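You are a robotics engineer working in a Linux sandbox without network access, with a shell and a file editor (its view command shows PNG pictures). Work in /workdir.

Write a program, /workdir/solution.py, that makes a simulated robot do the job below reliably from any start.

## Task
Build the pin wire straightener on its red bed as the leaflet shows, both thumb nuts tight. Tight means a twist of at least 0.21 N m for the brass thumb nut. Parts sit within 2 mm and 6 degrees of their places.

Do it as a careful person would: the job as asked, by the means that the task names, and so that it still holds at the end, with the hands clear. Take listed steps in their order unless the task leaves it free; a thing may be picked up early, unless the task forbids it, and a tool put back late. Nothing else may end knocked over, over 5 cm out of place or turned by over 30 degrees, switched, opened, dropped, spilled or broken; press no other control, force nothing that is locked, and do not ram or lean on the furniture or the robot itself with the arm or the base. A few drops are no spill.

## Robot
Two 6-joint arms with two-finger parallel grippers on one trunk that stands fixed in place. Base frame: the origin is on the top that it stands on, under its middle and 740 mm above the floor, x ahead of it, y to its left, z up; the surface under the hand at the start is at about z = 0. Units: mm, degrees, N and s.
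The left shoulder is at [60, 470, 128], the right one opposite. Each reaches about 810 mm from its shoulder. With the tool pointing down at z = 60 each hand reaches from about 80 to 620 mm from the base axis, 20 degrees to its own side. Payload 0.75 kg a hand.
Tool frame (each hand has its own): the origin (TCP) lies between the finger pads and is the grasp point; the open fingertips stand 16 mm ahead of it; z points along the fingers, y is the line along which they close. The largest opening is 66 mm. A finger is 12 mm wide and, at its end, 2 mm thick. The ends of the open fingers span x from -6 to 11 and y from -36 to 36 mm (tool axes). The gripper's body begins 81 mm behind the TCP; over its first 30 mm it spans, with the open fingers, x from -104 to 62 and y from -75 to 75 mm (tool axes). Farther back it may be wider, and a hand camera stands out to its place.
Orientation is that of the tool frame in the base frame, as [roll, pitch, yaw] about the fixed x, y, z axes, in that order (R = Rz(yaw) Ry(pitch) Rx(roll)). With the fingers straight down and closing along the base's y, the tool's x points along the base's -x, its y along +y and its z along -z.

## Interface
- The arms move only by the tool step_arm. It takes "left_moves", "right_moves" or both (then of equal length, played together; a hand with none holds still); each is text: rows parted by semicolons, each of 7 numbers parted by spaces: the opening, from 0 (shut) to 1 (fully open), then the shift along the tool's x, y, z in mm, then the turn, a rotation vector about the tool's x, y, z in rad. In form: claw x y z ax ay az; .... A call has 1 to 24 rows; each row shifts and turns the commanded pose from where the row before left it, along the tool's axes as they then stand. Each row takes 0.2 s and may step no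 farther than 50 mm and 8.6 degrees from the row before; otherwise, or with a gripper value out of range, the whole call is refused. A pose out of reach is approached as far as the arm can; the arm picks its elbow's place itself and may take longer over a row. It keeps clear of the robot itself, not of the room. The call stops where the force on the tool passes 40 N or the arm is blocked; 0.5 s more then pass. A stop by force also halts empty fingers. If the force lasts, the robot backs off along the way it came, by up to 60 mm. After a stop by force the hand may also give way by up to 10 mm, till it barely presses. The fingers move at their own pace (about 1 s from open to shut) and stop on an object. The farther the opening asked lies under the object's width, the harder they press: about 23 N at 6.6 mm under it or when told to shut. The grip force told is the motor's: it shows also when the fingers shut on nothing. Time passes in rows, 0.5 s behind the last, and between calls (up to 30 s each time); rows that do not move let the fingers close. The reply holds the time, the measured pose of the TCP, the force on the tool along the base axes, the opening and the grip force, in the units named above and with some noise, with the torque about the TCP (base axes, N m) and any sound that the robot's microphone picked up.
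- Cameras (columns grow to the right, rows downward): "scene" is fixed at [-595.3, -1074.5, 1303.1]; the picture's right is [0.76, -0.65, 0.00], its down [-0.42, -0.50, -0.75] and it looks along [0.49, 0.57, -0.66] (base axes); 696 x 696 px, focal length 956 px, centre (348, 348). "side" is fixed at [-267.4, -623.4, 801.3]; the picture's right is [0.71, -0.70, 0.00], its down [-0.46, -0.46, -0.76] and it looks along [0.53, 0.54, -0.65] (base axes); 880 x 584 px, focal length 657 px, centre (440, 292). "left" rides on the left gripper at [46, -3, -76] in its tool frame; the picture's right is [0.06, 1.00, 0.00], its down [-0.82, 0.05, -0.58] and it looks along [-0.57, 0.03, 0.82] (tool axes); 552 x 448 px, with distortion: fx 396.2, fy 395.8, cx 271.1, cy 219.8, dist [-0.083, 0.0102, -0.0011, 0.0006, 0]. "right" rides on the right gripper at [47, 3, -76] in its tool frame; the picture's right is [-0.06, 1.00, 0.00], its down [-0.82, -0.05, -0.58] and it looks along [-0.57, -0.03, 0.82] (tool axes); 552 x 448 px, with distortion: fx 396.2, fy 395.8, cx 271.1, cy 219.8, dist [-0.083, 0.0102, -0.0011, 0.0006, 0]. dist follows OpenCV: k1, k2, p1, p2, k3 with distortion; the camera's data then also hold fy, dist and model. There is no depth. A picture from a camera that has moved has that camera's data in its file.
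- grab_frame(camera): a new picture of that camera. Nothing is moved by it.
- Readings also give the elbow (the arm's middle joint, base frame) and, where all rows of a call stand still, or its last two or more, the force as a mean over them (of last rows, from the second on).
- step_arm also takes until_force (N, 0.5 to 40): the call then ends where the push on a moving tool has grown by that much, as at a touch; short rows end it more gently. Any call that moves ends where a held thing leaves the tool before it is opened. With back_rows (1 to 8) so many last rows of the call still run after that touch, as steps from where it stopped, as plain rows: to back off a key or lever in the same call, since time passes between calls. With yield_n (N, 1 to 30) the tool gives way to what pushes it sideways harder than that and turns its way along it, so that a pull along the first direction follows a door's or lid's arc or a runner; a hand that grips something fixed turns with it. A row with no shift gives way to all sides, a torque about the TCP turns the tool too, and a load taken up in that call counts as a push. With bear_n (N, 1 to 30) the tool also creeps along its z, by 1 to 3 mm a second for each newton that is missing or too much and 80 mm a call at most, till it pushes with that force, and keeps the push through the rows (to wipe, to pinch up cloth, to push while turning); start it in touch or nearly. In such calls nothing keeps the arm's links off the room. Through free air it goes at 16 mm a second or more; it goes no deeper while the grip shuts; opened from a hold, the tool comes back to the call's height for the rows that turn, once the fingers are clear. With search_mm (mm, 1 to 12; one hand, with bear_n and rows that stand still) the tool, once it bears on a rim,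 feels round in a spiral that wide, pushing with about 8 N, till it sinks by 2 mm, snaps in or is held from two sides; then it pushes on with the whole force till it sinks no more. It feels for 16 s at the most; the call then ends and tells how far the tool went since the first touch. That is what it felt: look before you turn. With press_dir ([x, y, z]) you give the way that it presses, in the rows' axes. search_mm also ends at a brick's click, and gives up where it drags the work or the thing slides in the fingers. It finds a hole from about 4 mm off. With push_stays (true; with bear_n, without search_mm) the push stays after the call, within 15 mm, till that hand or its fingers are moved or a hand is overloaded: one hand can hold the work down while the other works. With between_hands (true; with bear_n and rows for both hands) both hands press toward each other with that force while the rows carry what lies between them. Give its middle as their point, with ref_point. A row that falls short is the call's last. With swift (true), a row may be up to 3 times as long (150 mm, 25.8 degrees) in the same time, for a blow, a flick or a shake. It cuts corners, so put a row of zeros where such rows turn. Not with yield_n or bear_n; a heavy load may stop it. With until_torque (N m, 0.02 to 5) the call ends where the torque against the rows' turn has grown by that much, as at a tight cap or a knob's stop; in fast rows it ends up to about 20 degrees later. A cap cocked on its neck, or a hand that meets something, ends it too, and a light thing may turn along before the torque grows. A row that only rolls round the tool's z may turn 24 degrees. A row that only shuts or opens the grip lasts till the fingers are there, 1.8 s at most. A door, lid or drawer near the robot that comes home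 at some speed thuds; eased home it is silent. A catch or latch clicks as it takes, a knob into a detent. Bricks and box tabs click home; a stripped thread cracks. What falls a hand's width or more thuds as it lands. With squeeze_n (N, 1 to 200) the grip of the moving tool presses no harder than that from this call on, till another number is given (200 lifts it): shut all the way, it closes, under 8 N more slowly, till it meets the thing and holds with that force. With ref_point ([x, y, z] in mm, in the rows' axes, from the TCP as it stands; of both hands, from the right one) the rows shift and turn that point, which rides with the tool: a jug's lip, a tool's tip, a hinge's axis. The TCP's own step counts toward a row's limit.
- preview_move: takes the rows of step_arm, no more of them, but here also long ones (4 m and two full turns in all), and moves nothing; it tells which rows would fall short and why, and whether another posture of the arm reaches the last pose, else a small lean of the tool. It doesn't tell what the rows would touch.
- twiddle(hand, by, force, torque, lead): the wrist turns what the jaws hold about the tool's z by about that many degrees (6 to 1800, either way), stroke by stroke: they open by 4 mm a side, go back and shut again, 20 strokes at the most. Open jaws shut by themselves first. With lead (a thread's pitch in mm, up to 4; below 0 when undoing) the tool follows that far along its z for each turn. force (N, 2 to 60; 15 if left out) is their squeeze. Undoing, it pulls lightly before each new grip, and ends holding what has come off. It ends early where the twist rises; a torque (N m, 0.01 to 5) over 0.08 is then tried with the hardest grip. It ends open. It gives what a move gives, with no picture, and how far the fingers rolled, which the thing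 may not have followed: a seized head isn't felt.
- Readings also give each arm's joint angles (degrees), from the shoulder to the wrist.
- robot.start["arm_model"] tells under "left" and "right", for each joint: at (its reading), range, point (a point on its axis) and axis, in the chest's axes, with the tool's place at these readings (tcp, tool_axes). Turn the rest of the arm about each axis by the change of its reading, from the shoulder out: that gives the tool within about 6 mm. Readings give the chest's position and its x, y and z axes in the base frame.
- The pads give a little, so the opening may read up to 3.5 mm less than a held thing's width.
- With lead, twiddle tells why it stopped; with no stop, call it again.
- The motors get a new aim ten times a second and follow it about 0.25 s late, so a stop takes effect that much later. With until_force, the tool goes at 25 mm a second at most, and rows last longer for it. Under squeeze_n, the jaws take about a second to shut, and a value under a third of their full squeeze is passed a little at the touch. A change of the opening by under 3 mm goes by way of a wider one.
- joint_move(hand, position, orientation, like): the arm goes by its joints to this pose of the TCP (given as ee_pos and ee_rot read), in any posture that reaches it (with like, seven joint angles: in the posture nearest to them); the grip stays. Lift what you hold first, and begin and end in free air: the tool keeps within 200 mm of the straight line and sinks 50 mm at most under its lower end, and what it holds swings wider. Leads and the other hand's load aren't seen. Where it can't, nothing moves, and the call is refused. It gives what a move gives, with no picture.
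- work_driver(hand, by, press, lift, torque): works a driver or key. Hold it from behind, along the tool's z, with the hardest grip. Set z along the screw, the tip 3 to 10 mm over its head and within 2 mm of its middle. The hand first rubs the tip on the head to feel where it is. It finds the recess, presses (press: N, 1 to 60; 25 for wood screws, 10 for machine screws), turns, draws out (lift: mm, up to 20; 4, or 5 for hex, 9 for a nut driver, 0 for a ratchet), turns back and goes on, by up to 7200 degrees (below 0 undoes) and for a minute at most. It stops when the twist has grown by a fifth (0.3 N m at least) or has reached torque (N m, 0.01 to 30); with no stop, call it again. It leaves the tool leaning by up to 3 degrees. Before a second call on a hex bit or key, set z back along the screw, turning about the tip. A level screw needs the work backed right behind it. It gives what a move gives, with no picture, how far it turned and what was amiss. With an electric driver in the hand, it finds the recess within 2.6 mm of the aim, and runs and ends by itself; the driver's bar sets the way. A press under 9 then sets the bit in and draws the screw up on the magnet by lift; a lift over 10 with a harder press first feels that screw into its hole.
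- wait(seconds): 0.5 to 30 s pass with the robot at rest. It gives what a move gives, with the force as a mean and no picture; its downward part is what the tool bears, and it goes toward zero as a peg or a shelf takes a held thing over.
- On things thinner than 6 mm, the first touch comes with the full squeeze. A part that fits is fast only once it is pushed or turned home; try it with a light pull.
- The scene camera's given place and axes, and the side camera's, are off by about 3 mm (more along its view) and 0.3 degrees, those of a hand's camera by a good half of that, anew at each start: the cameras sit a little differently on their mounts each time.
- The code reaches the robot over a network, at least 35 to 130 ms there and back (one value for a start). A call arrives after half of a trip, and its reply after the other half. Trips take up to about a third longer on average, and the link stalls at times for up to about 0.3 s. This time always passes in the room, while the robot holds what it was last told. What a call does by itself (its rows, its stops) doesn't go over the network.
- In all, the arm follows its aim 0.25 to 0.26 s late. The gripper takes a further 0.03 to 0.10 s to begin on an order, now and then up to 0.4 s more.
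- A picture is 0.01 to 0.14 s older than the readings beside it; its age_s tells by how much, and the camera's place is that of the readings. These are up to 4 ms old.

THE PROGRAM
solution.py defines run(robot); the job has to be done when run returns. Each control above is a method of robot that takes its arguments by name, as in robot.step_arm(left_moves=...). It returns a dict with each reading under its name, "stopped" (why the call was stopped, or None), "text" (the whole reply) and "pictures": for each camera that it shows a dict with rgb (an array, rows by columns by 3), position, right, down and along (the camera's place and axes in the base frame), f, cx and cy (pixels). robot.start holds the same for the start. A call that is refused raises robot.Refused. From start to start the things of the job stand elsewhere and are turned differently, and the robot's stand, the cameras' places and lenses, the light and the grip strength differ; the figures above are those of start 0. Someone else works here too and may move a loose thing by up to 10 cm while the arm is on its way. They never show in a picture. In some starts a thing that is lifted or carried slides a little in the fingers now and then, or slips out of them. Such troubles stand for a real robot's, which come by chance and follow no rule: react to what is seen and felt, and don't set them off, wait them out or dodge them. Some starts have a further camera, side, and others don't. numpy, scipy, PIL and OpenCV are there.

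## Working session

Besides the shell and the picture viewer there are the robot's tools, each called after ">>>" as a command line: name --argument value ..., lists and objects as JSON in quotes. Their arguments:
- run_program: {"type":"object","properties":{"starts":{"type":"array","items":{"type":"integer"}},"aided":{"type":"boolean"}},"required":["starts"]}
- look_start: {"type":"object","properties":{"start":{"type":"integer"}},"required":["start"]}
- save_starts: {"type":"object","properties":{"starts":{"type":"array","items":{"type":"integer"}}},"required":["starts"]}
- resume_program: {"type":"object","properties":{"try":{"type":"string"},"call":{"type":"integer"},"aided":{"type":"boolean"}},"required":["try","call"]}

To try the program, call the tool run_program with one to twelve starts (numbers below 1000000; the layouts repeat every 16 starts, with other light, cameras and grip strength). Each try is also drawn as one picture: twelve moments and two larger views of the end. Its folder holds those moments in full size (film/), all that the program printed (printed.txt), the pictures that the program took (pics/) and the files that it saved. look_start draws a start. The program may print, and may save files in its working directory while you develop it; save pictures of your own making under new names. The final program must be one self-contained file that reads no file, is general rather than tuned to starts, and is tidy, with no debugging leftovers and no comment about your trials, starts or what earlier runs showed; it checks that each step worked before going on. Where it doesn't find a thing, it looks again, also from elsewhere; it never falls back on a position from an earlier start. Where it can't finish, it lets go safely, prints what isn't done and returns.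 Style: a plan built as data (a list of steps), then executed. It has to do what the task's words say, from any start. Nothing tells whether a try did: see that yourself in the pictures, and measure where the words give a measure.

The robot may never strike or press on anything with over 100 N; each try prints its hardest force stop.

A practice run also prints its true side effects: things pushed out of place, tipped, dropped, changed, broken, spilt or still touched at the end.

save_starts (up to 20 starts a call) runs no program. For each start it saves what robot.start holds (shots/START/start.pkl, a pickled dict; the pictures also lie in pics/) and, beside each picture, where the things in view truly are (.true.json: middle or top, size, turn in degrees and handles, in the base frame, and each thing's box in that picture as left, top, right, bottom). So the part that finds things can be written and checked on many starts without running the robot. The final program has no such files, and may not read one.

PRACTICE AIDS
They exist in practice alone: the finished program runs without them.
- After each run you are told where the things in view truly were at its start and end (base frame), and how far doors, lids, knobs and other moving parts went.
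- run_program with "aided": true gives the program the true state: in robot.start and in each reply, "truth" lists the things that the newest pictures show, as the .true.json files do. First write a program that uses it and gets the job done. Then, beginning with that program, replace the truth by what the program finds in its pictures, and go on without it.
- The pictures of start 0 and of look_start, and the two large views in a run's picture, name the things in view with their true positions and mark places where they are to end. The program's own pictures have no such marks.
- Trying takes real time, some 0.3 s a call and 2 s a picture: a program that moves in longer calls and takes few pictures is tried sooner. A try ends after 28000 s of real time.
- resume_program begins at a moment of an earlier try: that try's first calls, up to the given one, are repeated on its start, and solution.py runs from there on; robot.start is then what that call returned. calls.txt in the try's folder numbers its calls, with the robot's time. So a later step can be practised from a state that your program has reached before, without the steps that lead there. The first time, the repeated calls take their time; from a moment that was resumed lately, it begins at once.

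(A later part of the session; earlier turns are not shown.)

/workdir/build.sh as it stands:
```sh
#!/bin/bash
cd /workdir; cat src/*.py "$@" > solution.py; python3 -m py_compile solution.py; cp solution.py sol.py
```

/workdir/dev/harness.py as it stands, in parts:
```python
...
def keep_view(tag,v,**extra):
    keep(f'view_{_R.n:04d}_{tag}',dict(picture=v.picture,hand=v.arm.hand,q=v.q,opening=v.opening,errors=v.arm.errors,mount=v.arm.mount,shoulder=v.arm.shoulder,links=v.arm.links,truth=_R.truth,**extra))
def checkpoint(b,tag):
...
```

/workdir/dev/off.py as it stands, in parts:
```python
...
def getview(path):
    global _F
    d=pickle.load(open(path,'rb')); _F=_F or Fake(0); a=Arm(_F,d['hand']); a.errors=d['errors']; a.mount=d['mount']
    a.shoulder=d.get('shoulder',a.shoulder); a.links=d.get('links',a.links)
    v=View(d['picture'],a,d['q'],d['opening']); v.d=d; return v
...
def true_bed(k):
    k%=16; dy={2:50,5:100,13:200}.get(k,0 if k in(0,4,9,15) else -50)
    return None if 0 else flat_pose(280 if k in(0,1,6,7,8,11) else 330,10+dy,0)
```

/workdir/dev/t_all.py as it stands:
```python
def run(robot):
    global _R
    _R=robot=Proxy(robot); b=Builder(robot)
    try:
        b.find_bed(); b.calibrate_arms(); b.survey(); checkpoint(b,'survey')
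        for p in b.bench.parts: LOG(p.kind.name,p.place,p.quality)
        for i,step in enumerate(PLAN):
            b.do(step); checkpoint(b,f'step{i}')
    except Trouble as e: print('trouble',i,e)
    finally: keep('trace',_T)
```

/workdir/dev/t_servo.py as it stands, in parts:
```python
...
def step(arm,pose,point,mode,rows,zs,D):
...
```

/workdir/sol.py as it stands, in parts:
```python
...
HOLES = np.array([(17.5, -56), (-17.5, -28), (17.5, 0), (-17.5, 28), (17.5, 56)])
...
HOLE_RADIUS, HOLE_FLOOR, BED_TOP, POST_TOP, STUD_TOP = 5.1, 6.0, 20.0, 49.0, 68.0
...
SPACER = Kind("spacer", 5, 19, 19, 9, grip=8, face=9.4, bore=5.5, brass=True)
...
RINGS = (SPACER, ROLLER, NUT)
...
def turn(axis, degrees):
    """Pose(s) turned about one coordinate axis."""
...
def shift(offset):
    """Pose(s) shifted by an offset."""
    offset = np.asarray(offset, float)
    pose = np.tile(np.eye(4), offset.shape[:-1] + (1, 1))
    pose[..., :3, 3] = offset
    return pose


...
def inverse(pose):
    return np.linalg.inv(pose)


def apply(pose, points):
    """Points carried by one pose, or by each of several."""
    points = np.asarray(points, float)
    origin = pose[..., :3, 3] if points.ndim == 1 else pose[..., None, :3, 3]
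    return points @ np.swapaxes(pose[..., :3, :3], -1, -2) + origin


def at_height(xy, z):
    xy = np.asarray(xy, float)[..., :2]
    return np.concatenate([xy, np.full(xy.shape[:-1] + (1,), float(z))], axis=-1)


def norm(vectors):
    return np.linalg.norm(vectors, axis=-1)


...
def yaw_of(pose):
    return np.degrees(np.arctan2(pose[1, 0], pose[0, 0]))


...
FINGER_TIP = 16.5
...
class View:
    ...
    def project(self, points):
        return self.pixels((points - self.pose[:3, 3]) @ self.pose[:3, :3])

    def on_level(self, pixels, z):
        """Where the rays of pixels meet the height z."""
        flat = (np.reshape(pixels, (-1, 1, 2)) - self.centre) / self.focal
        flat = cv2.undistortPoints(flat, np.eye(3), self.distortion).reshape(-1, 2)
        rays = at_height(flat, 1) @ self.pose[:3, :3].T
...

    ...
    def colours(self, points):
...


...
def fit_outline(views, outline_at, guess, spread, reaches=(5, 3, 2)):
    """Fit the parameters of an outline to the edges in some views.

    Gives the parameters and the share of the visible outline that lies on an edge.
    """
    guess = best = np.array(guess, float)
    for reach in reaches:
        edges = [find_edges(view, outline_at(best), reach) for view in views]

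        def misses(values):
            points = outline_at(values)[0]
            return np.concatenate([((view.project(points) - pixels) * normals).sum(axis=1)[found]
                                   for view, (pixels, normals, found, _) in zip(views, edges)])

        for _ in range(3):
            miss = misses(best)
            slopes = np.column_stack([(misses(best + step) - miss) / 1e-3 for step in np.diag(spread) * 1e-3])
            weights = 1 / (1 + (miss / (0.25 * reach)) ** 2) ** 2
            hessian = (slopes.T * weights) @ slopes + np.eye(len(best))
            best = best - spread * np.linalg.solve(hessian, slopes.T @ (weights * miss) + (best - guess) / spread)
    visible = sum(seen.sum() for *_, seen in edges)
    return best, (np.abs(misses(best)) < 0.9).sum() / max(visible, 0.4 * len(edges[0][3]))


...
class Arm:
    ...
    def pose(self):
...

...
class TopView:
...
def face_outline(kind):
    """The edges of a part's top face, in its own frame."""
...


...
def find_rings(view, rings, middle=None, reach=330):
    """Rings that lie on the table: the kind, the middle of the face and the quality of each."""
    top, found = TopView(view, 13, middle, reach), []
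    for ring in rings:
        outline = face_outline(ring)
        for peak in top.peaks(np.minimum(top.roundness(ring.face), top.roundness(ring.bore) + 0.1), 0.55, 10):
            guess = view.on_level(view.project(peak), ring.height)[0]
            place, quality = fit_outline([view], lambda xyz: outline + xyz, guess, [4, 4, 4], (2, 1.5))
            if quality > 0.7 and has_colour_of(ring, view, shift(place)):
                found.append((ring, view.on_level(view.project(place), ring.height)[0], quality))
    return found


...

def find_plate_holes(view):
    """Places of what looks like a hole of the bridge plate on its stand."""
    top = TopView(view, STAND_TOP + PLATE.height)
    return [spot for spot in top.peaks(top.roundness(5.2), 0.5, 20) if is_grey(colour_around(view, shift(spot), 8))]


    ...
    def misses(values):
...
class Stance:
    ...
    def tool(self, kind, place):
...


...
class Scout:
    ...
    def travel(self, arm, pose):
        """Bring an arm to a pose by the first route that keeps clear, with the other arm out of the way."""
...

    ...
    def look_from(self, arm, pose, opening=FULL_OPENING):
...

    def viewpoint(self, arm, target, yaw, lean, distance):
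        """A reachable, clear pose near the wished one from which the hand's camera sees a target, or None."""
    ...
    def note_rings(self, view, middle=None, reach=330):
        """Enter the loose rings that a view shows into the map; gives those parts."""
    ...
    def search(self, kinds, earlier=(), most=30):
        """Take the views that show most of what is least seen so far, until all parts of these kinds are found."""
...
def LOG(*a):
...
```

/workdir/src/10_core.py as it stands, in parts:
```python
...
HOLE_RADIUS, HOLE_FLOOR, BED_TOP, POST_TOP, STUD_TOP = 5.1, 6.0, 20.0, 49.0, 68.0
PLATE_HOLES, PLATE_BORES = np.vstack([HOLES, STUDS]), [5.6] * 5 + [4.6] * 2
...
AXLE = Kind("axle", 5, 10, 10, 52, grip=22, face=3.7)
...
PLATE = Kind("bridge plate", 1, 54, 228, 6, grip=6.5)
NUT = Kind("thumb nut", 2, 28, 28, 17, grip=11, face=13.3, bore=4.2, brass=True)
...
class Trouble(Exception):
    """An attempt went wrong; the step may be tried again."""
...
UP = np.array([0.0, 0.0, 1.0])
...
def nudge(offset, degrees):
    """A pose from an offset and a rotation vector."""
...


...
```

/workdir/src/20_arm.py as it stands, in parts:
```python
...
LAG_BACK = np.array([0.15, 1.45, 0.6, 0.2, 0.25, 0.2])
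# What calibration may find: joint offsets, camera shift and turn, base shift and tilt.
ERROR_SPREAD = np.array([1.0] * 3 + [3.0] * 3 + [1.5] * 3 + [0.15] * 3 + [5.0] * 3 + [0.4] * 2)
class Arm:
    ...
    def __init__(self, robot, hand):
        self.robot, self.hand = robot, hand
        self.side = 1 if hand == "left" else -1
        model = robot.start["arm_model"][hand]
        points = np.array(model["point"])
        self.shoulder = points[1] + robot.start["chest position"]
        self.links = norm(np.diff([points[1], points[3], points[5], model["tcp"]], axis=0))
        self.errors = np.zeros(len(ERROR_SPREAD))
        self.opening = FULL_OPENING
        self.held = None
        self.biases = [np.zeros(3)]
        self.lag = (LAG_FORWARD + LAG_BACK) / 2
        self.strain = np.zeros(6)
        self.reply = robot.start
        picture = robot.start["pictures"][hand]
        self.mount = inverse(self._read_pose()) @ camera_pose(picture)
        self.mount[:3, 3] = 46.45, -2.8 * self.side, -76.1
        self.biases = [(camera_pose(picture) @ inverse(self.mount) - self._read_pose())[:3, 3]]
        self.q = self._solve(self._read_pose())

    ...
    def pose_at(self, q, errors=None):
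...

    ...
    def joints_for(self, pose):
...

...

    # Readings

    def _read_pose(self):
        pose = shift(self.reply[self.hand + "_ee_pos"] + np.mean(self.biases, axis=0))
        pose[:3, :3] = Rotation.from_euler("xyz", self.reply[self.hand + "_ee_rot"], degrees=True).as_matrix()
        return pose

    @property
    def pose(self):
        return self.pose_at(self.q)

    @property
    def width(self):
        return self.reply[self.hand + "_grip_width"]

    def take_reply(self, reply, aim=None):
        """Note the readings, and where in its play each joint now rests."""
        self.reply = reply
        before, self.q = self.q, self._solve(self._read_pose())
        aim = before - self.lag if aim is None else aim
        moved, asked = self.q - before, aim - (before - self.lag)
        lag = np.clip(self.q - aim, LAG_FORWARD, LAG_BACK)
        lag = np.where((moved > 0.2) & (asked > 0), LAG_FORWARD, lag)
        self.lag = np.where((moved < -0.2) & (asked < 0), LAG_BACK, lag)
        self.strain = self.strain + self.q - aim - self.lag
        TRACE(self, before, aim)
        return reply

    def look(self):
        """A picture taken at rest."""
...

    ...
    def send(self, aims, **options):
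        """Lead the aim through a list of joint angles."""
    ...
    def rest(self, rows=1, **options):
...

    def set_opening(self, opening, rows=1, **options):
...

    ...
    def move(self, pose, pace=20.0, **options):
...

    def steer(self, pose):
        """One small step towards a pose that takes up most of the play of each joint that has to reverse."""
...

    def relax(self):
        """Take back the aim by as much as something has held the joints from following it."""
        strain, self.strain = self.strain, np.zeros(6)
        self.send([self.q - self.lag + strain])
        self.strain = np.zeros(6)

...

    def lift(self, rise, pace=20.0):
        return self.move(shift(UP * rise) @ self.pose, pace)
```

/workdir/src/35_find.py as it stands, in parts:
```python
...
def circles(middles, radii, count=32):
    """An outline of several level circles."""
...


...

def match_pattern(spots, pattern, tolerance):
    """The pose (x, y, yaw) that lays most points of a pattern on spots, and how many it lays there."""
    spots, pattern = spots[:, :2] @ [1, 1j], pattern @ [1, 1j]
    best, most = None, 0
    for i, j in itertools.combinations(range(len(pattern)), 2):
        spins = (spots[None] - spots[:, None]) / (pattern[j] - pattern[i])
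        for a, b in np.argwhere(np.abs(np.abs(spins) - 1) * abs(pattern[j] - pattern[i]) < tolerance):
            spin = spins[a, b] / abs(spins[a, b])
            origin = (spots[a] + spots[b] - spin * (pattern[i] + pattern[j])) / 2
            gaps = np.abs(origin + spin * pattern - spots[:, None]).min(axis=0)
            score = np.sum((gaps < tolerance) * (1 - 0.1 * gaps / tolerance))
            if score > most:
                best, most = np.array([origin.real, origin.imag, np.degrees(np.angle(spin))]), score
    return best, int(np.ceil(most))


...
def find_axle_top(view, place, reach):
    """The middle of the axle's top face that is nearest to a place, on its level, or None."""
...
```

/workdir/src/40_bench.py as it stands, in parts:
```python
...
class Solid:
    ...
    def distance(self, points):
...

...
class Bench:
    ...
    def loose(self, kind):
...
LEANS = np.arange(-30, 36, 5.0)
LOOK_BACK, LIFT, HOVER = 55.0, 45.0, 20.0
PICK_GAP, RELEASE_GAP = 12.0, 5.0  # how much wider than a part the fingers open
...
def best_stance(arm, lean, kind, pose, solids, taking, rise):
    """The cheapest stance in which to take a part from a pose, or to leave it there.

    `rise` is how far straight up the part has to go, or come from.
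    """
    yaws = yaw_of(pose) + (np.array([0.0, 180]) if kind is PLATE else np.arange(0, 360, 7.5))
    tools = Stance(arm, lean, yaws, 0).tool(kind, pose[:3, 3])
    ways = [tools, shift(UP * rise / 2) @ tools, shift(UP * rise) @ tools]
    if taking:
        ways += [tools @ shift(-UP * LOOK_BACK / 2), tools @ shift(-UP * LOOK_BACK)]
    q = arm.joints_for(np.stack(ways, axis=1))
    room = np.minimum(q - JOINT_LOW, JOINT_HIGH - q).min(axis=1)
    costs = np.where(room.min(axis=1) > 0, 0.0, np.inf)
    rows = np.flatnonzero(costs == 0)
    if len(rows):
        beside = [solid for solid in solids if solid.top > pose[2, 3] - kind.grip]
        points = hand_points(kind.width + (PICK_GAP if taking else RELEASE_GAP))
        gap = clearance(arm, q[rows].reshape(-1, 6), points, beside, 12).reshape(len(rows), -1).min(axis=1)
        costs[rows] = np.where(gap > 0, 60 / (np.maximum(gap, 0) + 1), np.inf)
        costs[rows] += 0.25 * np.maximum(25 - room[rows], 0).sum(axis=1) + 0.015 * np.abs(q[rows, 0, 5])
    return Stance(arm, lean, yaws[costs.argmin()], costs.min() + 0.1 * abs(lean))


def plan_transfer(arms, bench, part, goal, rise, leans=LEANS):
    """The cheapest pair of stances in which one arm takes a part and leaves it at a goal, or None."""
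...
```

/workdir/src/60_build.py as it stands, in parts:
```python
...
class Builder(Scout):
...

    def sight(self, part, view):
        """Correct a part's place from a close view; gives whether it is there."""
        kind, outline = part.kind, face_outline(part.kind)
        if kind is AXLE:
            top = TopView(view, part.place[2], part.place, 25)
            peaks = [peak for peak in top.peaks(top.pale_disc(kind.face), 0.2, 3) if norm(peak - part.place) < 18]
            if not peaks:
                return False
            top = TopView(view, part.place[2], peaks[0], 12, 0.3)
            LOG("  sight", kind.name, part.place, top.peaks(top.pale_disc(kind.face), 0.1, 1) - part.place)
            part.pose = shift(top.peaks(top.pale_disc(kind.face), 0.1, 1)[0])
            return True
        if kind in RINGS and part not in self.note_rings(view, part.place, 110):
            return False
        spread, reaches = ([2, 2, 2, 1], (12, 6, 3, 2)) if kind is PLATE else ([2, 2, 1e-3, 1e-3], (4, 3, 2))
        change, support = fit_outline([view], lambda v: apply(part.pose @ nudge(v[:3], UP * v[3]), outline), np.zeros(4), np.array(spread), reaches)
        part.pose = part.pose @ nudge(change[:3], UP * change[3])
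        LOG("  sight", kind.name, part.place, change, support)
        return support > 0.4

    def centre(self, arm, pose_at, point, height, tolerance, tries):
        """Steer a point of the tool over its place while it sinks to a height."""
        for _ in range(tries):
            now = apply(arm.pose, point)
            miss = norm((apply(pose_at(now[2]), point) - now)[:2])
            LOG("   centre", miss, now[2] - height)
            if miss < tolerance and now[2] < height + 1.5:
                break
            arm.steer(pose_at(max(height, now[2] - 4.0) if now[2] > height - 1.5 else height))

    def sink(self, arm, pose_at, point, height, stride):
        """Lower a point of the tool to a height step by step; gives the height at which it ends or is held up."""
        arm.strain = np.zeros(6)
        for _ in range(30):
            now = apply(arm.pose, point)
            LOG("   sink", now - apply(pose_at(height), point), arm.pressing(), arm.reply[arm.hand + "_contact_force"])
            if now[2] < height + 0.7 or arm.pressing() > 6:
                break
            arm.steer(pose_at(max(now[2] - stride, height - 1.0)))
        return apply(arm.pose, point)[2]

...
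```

View /workdir/v/a.png

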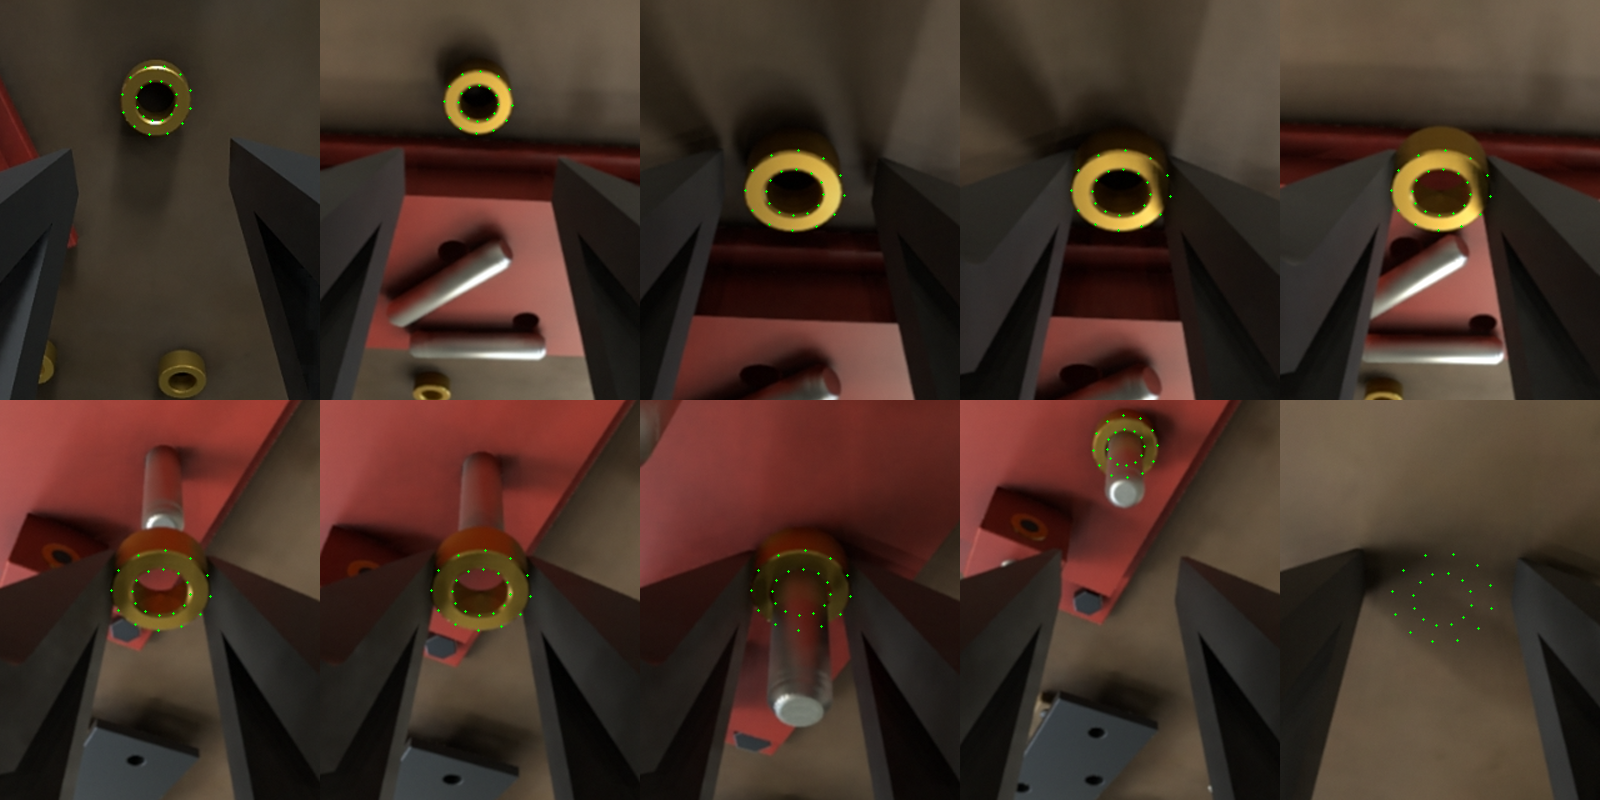

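```bash
cd /workdir; python3 - <<'E'
def sub(f,a,b):
    s=open(f).read(); assert a in s,(f,a); open(f,'w').write(s.replace(a,b))
sub('src/35_find.py','def find_plate_holes','''def find_axle_foot(view, foot, hole):
    """The middle of a held axle's foot, on the level of a guess, from its edge against the dark hole; or None."""
    towards = turn("z", np.degrees(np.arctan2(*(view.pose[:3, 3] - foot)[1::-1])))
    places = foot + np.arange(-8, 8, 0.1)[:, None] * towards[:3, 0]
    edges = places[:, None] + apply(towards @ turn("z", np.arange(-30, 31, 10)), [4.9, 0, 1.5])
    shade = np.log(view.colours(edges)[0].sum(axis=-1) + 30).mean(axis=1)
    against_hole = norm(view.on_level(view.project(edges[:, 3]), hole[2]) - hole) < HOLE_RADIUS - 1.2
    contrast = (np.roll(shade, 4) - np.roll(shade, -4)) * against_hole
    best = contrast[5:-5].argmax() + 5
    LOG("  foot", contrast[best], (places[best] - foot) @ towards[:3, 0], against_hole.sum())
    return places[best] if contrast[best] > 0.2 and against_hole[[best - 2, best + 2]].all() else None


def find_plate_holes''')
sub('src/15_view.py','''    return best, (np.abs(misses(best)) < 0.9).sum()''','''    scale = views[0].focal[0] / norm(outline_at(best)[0].mean(axis=0) - views[0].pose[:3, 3])
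    return best, (np.abs(misses(best)) < max(0.9, 0.45 * scale)).sum()''')
sub('src/35_find.py','''            place, quality = fit_outline([view], lambda xyz: outline + xyz, guess, [4, 4, 4], (2, 1.5))
''','''            reaches = np.array([2, 1.5]) * max(1, 250 / norm(guess - view.pose[:3, 3]))
            place, quality = fit_outline([view], lambda xyz: outline + xyz, guess, [4, 4, 4], reaches)
''')
E
./build.sh dev/harness.py dev/t_all.py; cat > /tmp/a.py <<'E'
import sys; sys.path.insert(0,'/workdir/dev'); from off import *
import sol; L=[]; sol.LOG=lambda *a:L.append(a)
for r in sorted(glob.glob('runs/009_*')):
  k=int(r.split('start')[1]); bed=getview(sorted(glob.glob(r+'/view_*hover*'))[0]).d['bed']; G=true_bed(k)@inverse(bed)
  for f in sorted(glob.glob(r+'/view_*axle*')):
    tag=f.split('/')[-1][10:-4]
    if tag.split('_')[0] not in('hover','aim'): continue
    v=getview(f); d=v.d; P=v.tool@d['held']; foot=apply(P,[0,0,-52]); H=apply(bed,at_height(HOLES,20)); hole=H[norm(H-foot).argmin()]
    p=find_axle_foot(v,foot,hole); c=apply(G@P,[0,0,-26]); t=min((t for t in d['truth'] if 'axle' in t['name']),key=lambda t:norm(t['centre']-c))
    e=(turn('z',-yaw_of(v.tool)+180)[:3,:3]@(t['centre']-c))
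    if p is not None: print(r[-3:],tag[:2],np.round(L[-1][1:],2),'true',round(-e[0],1),t['tilt'])
v=getview('runs/009_start1/view_0333_look_spacer.pkl'); P=v.d['part']; print([x[1:] for x in find_rings(v,RINGS,P[:3,3],110)])
for f in sorted(glob.glob('runs/009_*/view_*spacer*')):
    v=getview(f); d=v.d
    if 'held' not in d or f[-15:-11] in('down','tall'): continue
    o=face_outline(SPACER); P=d['held']
    x,q=fit_outline([v],lambda x:apply(v.tool@shift(x[:3])@P@turn('y',x[3]),o),np.zeros(4),np.array([3,1,3,5]),(12,6,3,3)); print(f[-22:-11],x,round(q,2))
E
python3 /tmp/a.py
```

```text
rt0 ho [ 1.2  0.2 66. ] true 0.5 1
rt0 ho [ 1.09 -0.5  62.  ] true -0.6 1
rt0 ai [ 1.02 -0.5  75.  ] true -0.9 0
rt0 ho [ 1.03 -0.6  69.  ] true -1.3 1
rt0 ai [ 0.91 -0.6  75.  ] true -1.0 1
rt0 ai [ 0.88 -1.5  75.  ] true -0.9 1
rt0 ai [ 0.94 -1.2  75.  ] true -2.0 0
rt1 ai [ 0.74 -1.   74.  ] true -0.1 3
rt1 ho [ 0.87 -0.4  68.  ] true -0.1 1
rt1 ai [ 0.91 -0.3  74.  ] true 0.1 1
rt1 ho [ 1.06 -0.3  65.  ] true 0.1 1
rt1 ai [ 0.94 -0.3  76.  ] true -0.2 1
rt1 ho [ 0.25  5.8  46.  ] true -0.5 1
rt1 ai [ 0.96 -0.8  74.  ] true -1.4 1
rt1 ho [ 0.2  4.8 54. ] true -0.8 1
rt1 ai [ 0.87 -0.8  76.  ] true -0.8 1
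t15 ai [ 0.84 -2.7  73.  ] true -2.5 0
t15 ho [ 1.11 -1.   61.  ] true -0.4 1
t15 ho [ 1.2 -0.5 69. ] true -1.2 2
t15 ai [ 1.04 -0.5  75.  ] true -0.5 1
t15 ho [ 0.28  4.   61.  ] true -1.1 1
t15 ai [ 1.12 -0.7  75.  ] true -1.2 1
t15 ai [ 1.06 -0.8  74.  ] true -0.8 0
rt3 ho [ 0.21  1.1  50.  ] true -2.4 2
rt3 ai [ 0.76 -2.2  75.  ] true -1.8 1
rt3 ai [ 0.86 -0.9  76.  ] true -0.9 1
rt4 ai [ 0.74 -3.3  74.  ] true -2.9 0
rt9 ho [ 0.83 -2.7  69.  ] true -2.7 1
rt9 ai [ 0.76 -2.6  73.  ] true -2.2 0
[(array([217.13, 169.66,   9.  ]), np.float64(0.9464285714285714))]
w_0365_shut [ 0.37 -0.05 -0.79 -0.39] 0.94
w_0368_lift [ 0.3  -0.   -0.59 -0.27] 0.9
_0371_hover [ 0.08 -0.18 -0.65 -4.12] 0.81
ew_0382_aim [-0.29 -0.16  0.15 -5.18] 0.73
w_0413_shut [ 0.61 -0.57 -0.64  1.54] 0.87
w_0416_lift [ 0.82 -0.59 -1.03  2.21] 0.84
_0419_hover [ 1.02 -0.6  -1.27  1.28] 0.83
ew_0430_aim [ 0.59 -0.54 -0.54  1.66] 0.86
w_0461_shut [ 0.16 -0.41  0.82  1.25] 0.88
w_0464_lift [ 0.71 -0.57 -0.54  4.23] 0.82
_0467_hover [ 1.33 -0.58 -1.02  2.45] 0.82
ew_0472_aim [ 0.72 -0.14  0.    1.67] 0.72
w_0347_shut [-1.4  -0.33  2.81 -3.02] 0.84
w_0350_lift [-1.22 -0.3   2.62  0.92] 0.95
_0353_hover [-1.25 -0.3   2.46  3.57] 0.8
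ew_0362_aim [-1.14 -0.28  2.58  0.18] 0.84
ew_0373_jam [-1.34 -0.32  2.7  -2.56] 0.88
```

```bash
cd /workdir; python3 - <<'E'
def sub(f,a,b):
    s=open(f).read(); assert a in s,(f,a); open(f,'w').write(s.replace(a,b))
sub('src/35_find.py','contrast[best] > 0.2 and','contrast[best] > 0.5 and')
sub('src/35_find.py','def match_pattern','''def fit_face(view, kind, pose):
    """The pose of a ring's or the plate's top face near a guess, and the share of its edges that were found.

    A ring is kept on its level: its chamfers make its size too unsure to tell its distance.
    """
    scale = view.focal[0] / norm(pose[:3, 3] - view.pose[:3, 3])
    reaches = np.maximum(np.array([3, 1.5, 0.8, 0.6]) * scale, 2)
    if kind is PLATE:
        def moved(v):
            return pose @ nudge(v[:3], v[3:6])

        values, support = fit_outline([view], lambda v: apply(moved(v), circles(at_height(PLATE_HOLES, 0), PLATE_BORES + v[6])),
                                      np.zeros(7), np.array([2, 2, 1, 0.5, 0.1, 1, 0.2]), reaches)
        return moved(values), support
    values, support = fit_outline([view], lambda v: apply(pose, circles(at_height([v[:2]] * 2, 0), v[2:], 56)),
                                  [0, 0, kind.face, kind.bore], np.array([2, 2, 0.05, 0.05]), reaches)
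    return pose @ shift([*values[:2], 0]), support


def match_pattern''')
s=open('src/20_arm.py').read()
i=s.index('    def relax(self'); j=s.index('    def lift(self')
s=s[:i]+'''    def ease(self):
        """Raise the aim by as much as makes the tool press on what is under it."""
        if self.push > 4:
            self.send([self.joints_for(shift(UP * self.push / STIFFNESS) @ self.pose) - self.lag])

'''+s[j:]
s=s.replace('''        self.strain = self.strain + self.q - aim - self.lag
''','').replace('''        self.strain = np.zeros(6)
''','').replace('''    def take_reply(''','''    @property
    def push(self):
        """The upward force on the tool, which the joints' friction hardly blurs."""
        return self.reply[self.hand + "_contact_force"][2]

    def take_reply(''').replace('''# What calibration may''','''STIFFNESS = 2.0  # N per mm that the aim lies under what the tool touches
# What calibration may''')
open('src/20_arm.py','w').write(s)
sub('src/40_bench.py','''        costs[rows] += 0.25 *''','''        costs[rows] += 0.0 if taking else 0.012 * np.maximum(70 - q[rows, 0, 2], 0) ** 2  # a straight elbow is shaky
        costs[rows] += 0.25 *''')
s=open('src/60_build.py').read()
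i=s.index('    def sight(self')
s=s[:i]+'''    def sight(self, part, view):
        """Correct a part's place from a close view; gives whether it is there."""
        if part.kind is AXLE:
            top = find_axle_top(view, part.place, 15)
            LOG("  sight axle", part.place, top)
            if top is not None:
                part.pose = shift(top)
            return top is not None
        if part.kind in RINGS:
            self.note_rings(view, part.place, 110)
        pose, support = fit_face(view, part.kind, part.pose)
        LOG("  sight", part.kind.name, part.place, pose[:3, 3], support)
        if support > 0.55:
            part.pose = pose
        return support > 0.55

    def centre(self, arm, pose_at, point, height, tolerance, tries):
        """Steer a point of the tool over its place while it sinks to a height."""
        free = arm.push
        for _ in range(tries):
            now = apply(arm.pose, point)
            miss = norm((apply(pose_at(now[2]), point) - now)[:2])
            LOG("   centre", miss, now[2] - height, arm.push)
            if (miss < tolerance and now[2] < height + 1.5) or arm.push > free + 5:
                break
            arm.steer(pose_at(max(height, now[2] - 4.0) if now[2] > height - 1.5 else height))

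    def sink(self, arm, pose_at, point, height, stride, free):
        """Lower a point of the tool to a height step by step; gives the height at which it ends or is held up."""
        for _ in range(30):
            now = apply(arm.pose, point)
            LOG("   sink", now - apply(pose_at(height), point), arm.reply[arm.hand + "_contact_force"])
            if now[2] < height + 0.7 or arm.push > free + 5:
                break
            arm.steer(pose_at(max(now[2] - stride, height - 1.0)))
        return apply(arm.pose, point)[2]

    def take(self, part, stance):
        arm, kind = stance.arm, part.kind
        view = self.look_from(arm, stance.tool(kind, part.place) @ shift(-UP * LOOK_BACK), kind.width + PICK_GAP)
        found = self.sight(part, view)
        keep_view("look_" + kind.name, view, part=part.pose)
        if not found:
            raise Trouble(f"the {kind.name} is not where it was")
        if kind is PLATE:
            stance.yaw += (yaw_of(part.pose) - stance.yaw + 90) % 180 - 90
        grasp, tip = stance.tool(kind, part.place), np.array([3, 0, FINGER_TIP])
        depth = apply(grasp, tip)[2]

        def tool_at(height):
            return grasp @ shift(UP * (height - depth) / grasp[2, 2])

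        arm.move(tool_at(part.place[2] + 9), 12)
        self.centre(arm, tool_at, tip, part.place[2] + 4, 1.2, 4)
        self.sink(arm, tool_at, tip, depth, 6, arm.push)
        arm.ease()
        keep_view("open_" + kind.name, arm.look(), part=part.pose)
        arm.set_opening(0)
        arm.rest(2)
        LOG("  grip", arm.width, arm.reply[arm.hand + "_finger_force"], (inverse(grasp) @ arm.pose)[:3, 3])
        if abs(arm.width - kind.width + 1.5) > 3.5:
            arm.set_opening(kind.width + PICK_GAP)
            arm.lift(LIFT, 10)
            raise Trouble(f"the fingers did not close on the {kind.name}")
        view = arm.look()
        if kind is not AXLE:
            part.pose, support = fit_face(view, kind, part.pose)
            LOG("  in hand", support)
        in_tool = inverse(view.tool) @ shift(part.place) @ turn("z", stance.yaw)
        lean = np.degrees(np.arctan2(-in_tool[0, 2], -in_tool[2, 2]))
        part.pose = shift(in_tool[:3, 3] * [1, kind is not AXLE, 1]) @ turn("y", lean - 180) @ turn("z", 90 * (kind is PLATE))
        self.bench.parts.remove(part)
        arm.held = part
        keep_view("shut_" + kind.name, view, held=part.pose)
        arm.lift(LIFT, 10)
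        keep_view("lift_" + kind.name, arm.look(), held=part.pose)

    def put(self, step, stance):
        arm, kind = stance.arm, step.kind
        part, offset = arm.held, np.zeros(3)

        def tool_at(underside):
            return shift(self.goal(step, underside)[:3, 3] + offset) @ turn("z", stance.yaw) @ inverse(part.pose)

        self.travel(arm, tool_at(step.entry + HOVER))
        for attempt, aside in enumerate([(0, 0), (0, 0), (1.5, 0), (-1.5, 0), (0, 1.5), (0, -1.5)]):
            foot = apply(part.pose, -UP * kind.height)
            if kind is AXLE:
                hole = apply(self.bench.bed, [*step.seat, BED_TOP])
                for height in (12, 8, 16):
                    offset = np.zeros(3)
                    camera = apply(tool_at(step.entry + height), arm.mount[:3, 3]) - hole
                    offset = at_height(camera * ((height + 1.5) / (camera[2] - height) - 4.9 / norm(camera[:2])), 0)
                    arm.move(tool_at(step.entry + height + 2), 5)
                    self.centre(arm, tool_at, foot, step.entry + height, 1.5, 3)
                    view = arm.look()
                    seen = find_axle_foot(view, apply(view.tool, foot), hole)
                    if seen is not None:
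                        part.pose = shift((apply(inverse(view.tool), seen) - foot) * [1, 0, 1]) @ part.pose
                        break
            else:
                view = arm.look()
                pose, support = fit_face(view, kind, view.tool @ part.pose)
                change = inverse(part.pose) @ inverse(view.tool) @ pose
                LOG("  in hand", change[:3, 3], np.degrees(Rotation.from_matrix(change[:3, :3]).as_rotvec()), support)
                if support > 0.55:
                    part.pose = part.pose @ change
            keep_view("hover_" + kind.name, view, held=part.pose, bed=self.bench.bed)
            LOG("  width", arm.width)
            if arm.width < kind.width - 5:
                arm.held = None
                raise Trouble(f"the {kind.name} slipped out")
            foot, offset = apply(part.pose, -UP * kind.height), apply(turn("z", stance.yaw), [*aside, 0])
            if apply(arm.pose, foot)[2] > step.entry + 15:
                arm.move(tool_at(step.entry + 11), 5)
            free = arm.push
            self.centre(arm, tool_at, foot, step.entry + 3, 0.6, 8)
            keep_view("aim_" + kind.name, arm.look(), held=part.pose, bed=self.bench.bed)
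            checkpoint(self, "aim")
            inside = step.entry - (5 if kind is not NUT else 9)
            height = self.sink(arm, tool_at, foot, inside, 2, free)
            if height < step.entry - 2.5 or kind is NUT:
                break
            LOG("  STALL", height - step.entry)
            keep_view("stall_" + kind.name, arm.look(), held=part.pose, bed=self.bench.bed)
            arm.ease()
            arm.move(tool_at(step.entry + 14), 5)
        else:
            raise Trouble(f"the {kind.name} does not find its way in")
        if kind is not NUT:
            for extra in (0, 4):
                height = self.sink(arm, tool_at, foot, step.floor, 5, free + extra)
                if height < step.floor + 2.5:
                    break
            arm.ease()
            if height > step.floor + 4:
                keep_view("jam_" + kind.name, arm.look(), held=part.pose, bed=self.bench.bed)
                LOG("  JAM", height - step.floor)
        keep_view("down_" + kind.name, arm.look(), held=part.pose, bed=self.bench.bed)
        if kind is NUT:
            for _ in range(5):
                reply = self.robot.twiddle(hand=arm.hand, by=1800, force=15, torque=0.35, lead=1.25)
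                arm.take_reply(reply)
                LOG("  twiddle", apply(arm.pose, foot), [line for line in reply["text"].split("\\n") if not line.startswith(("left_", "right_", "chest"))])
                keep_view("twiddle", arm.look(), held=part.pose, bed=self.bench.bed)
                if reply["stopped"]:
                    break
        arm.set_opening(kind.width + (RELEASE_GAP if kind not in (AXLE, PLATE) else PICK_GAP))
        arm.held, part.pose, part.built = None, self.goal(step), True
        self.bench.parts.append(part)
        arm.lift(step.entry - step.floor + HOVER + 15, 10)
        keep_view("done_" + kind.name, arm.look(), part=part.pose, bed=self.bench.bed)

    def do(self, step):
        goal, rise = self.goal(step), step.entry - step.floor + HOVER
        for _ in range(4):
            if not self.bench.loose(step.kind):
                self.search([step.kind], most=12)
            if not self.bench.loose(step.kind):
                break
            part = min(self.bench.loose(step.kind), key=lambda part: norm(part.place - goal[:3, 3]))
            plan = plan_transfer(self.arms, self.bench, part, goal, rise, [0.0] if step.kind is NUT else LEANS)
            if plan is None:
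                raise Trouble("no arm can take it there")
            LOG("STEP", step, part.place, [(s.arm.hand, int(s.lean), int(s.yaw), round(float(s.cost), 1)) for s in plan])
            try:
                self.take(part, plan[0])
                return self.put(step, plan[1])
            except Trouble as trouble:
                LOG("TROUBLE", trouble)
                arm = plan[0].arm
                if arm.held or step.kind not in RINGS:
                    raise
                if part in self.bench.parts:
                    self.bench.parts.remove(part)
                    pose = self.viewpoint(arm, part.place, yaw_of(arm.pose) + 180, 0, 300)
                    if pose is not None:
                        self.note_rings(self.look_from(arm, pose))
        raise Trouble("gave up")
'''
open('src/60_build.py','w').write(s)
E
./build.sh dev/harness.py dev/t_all.py
```

```text
(no output)
```

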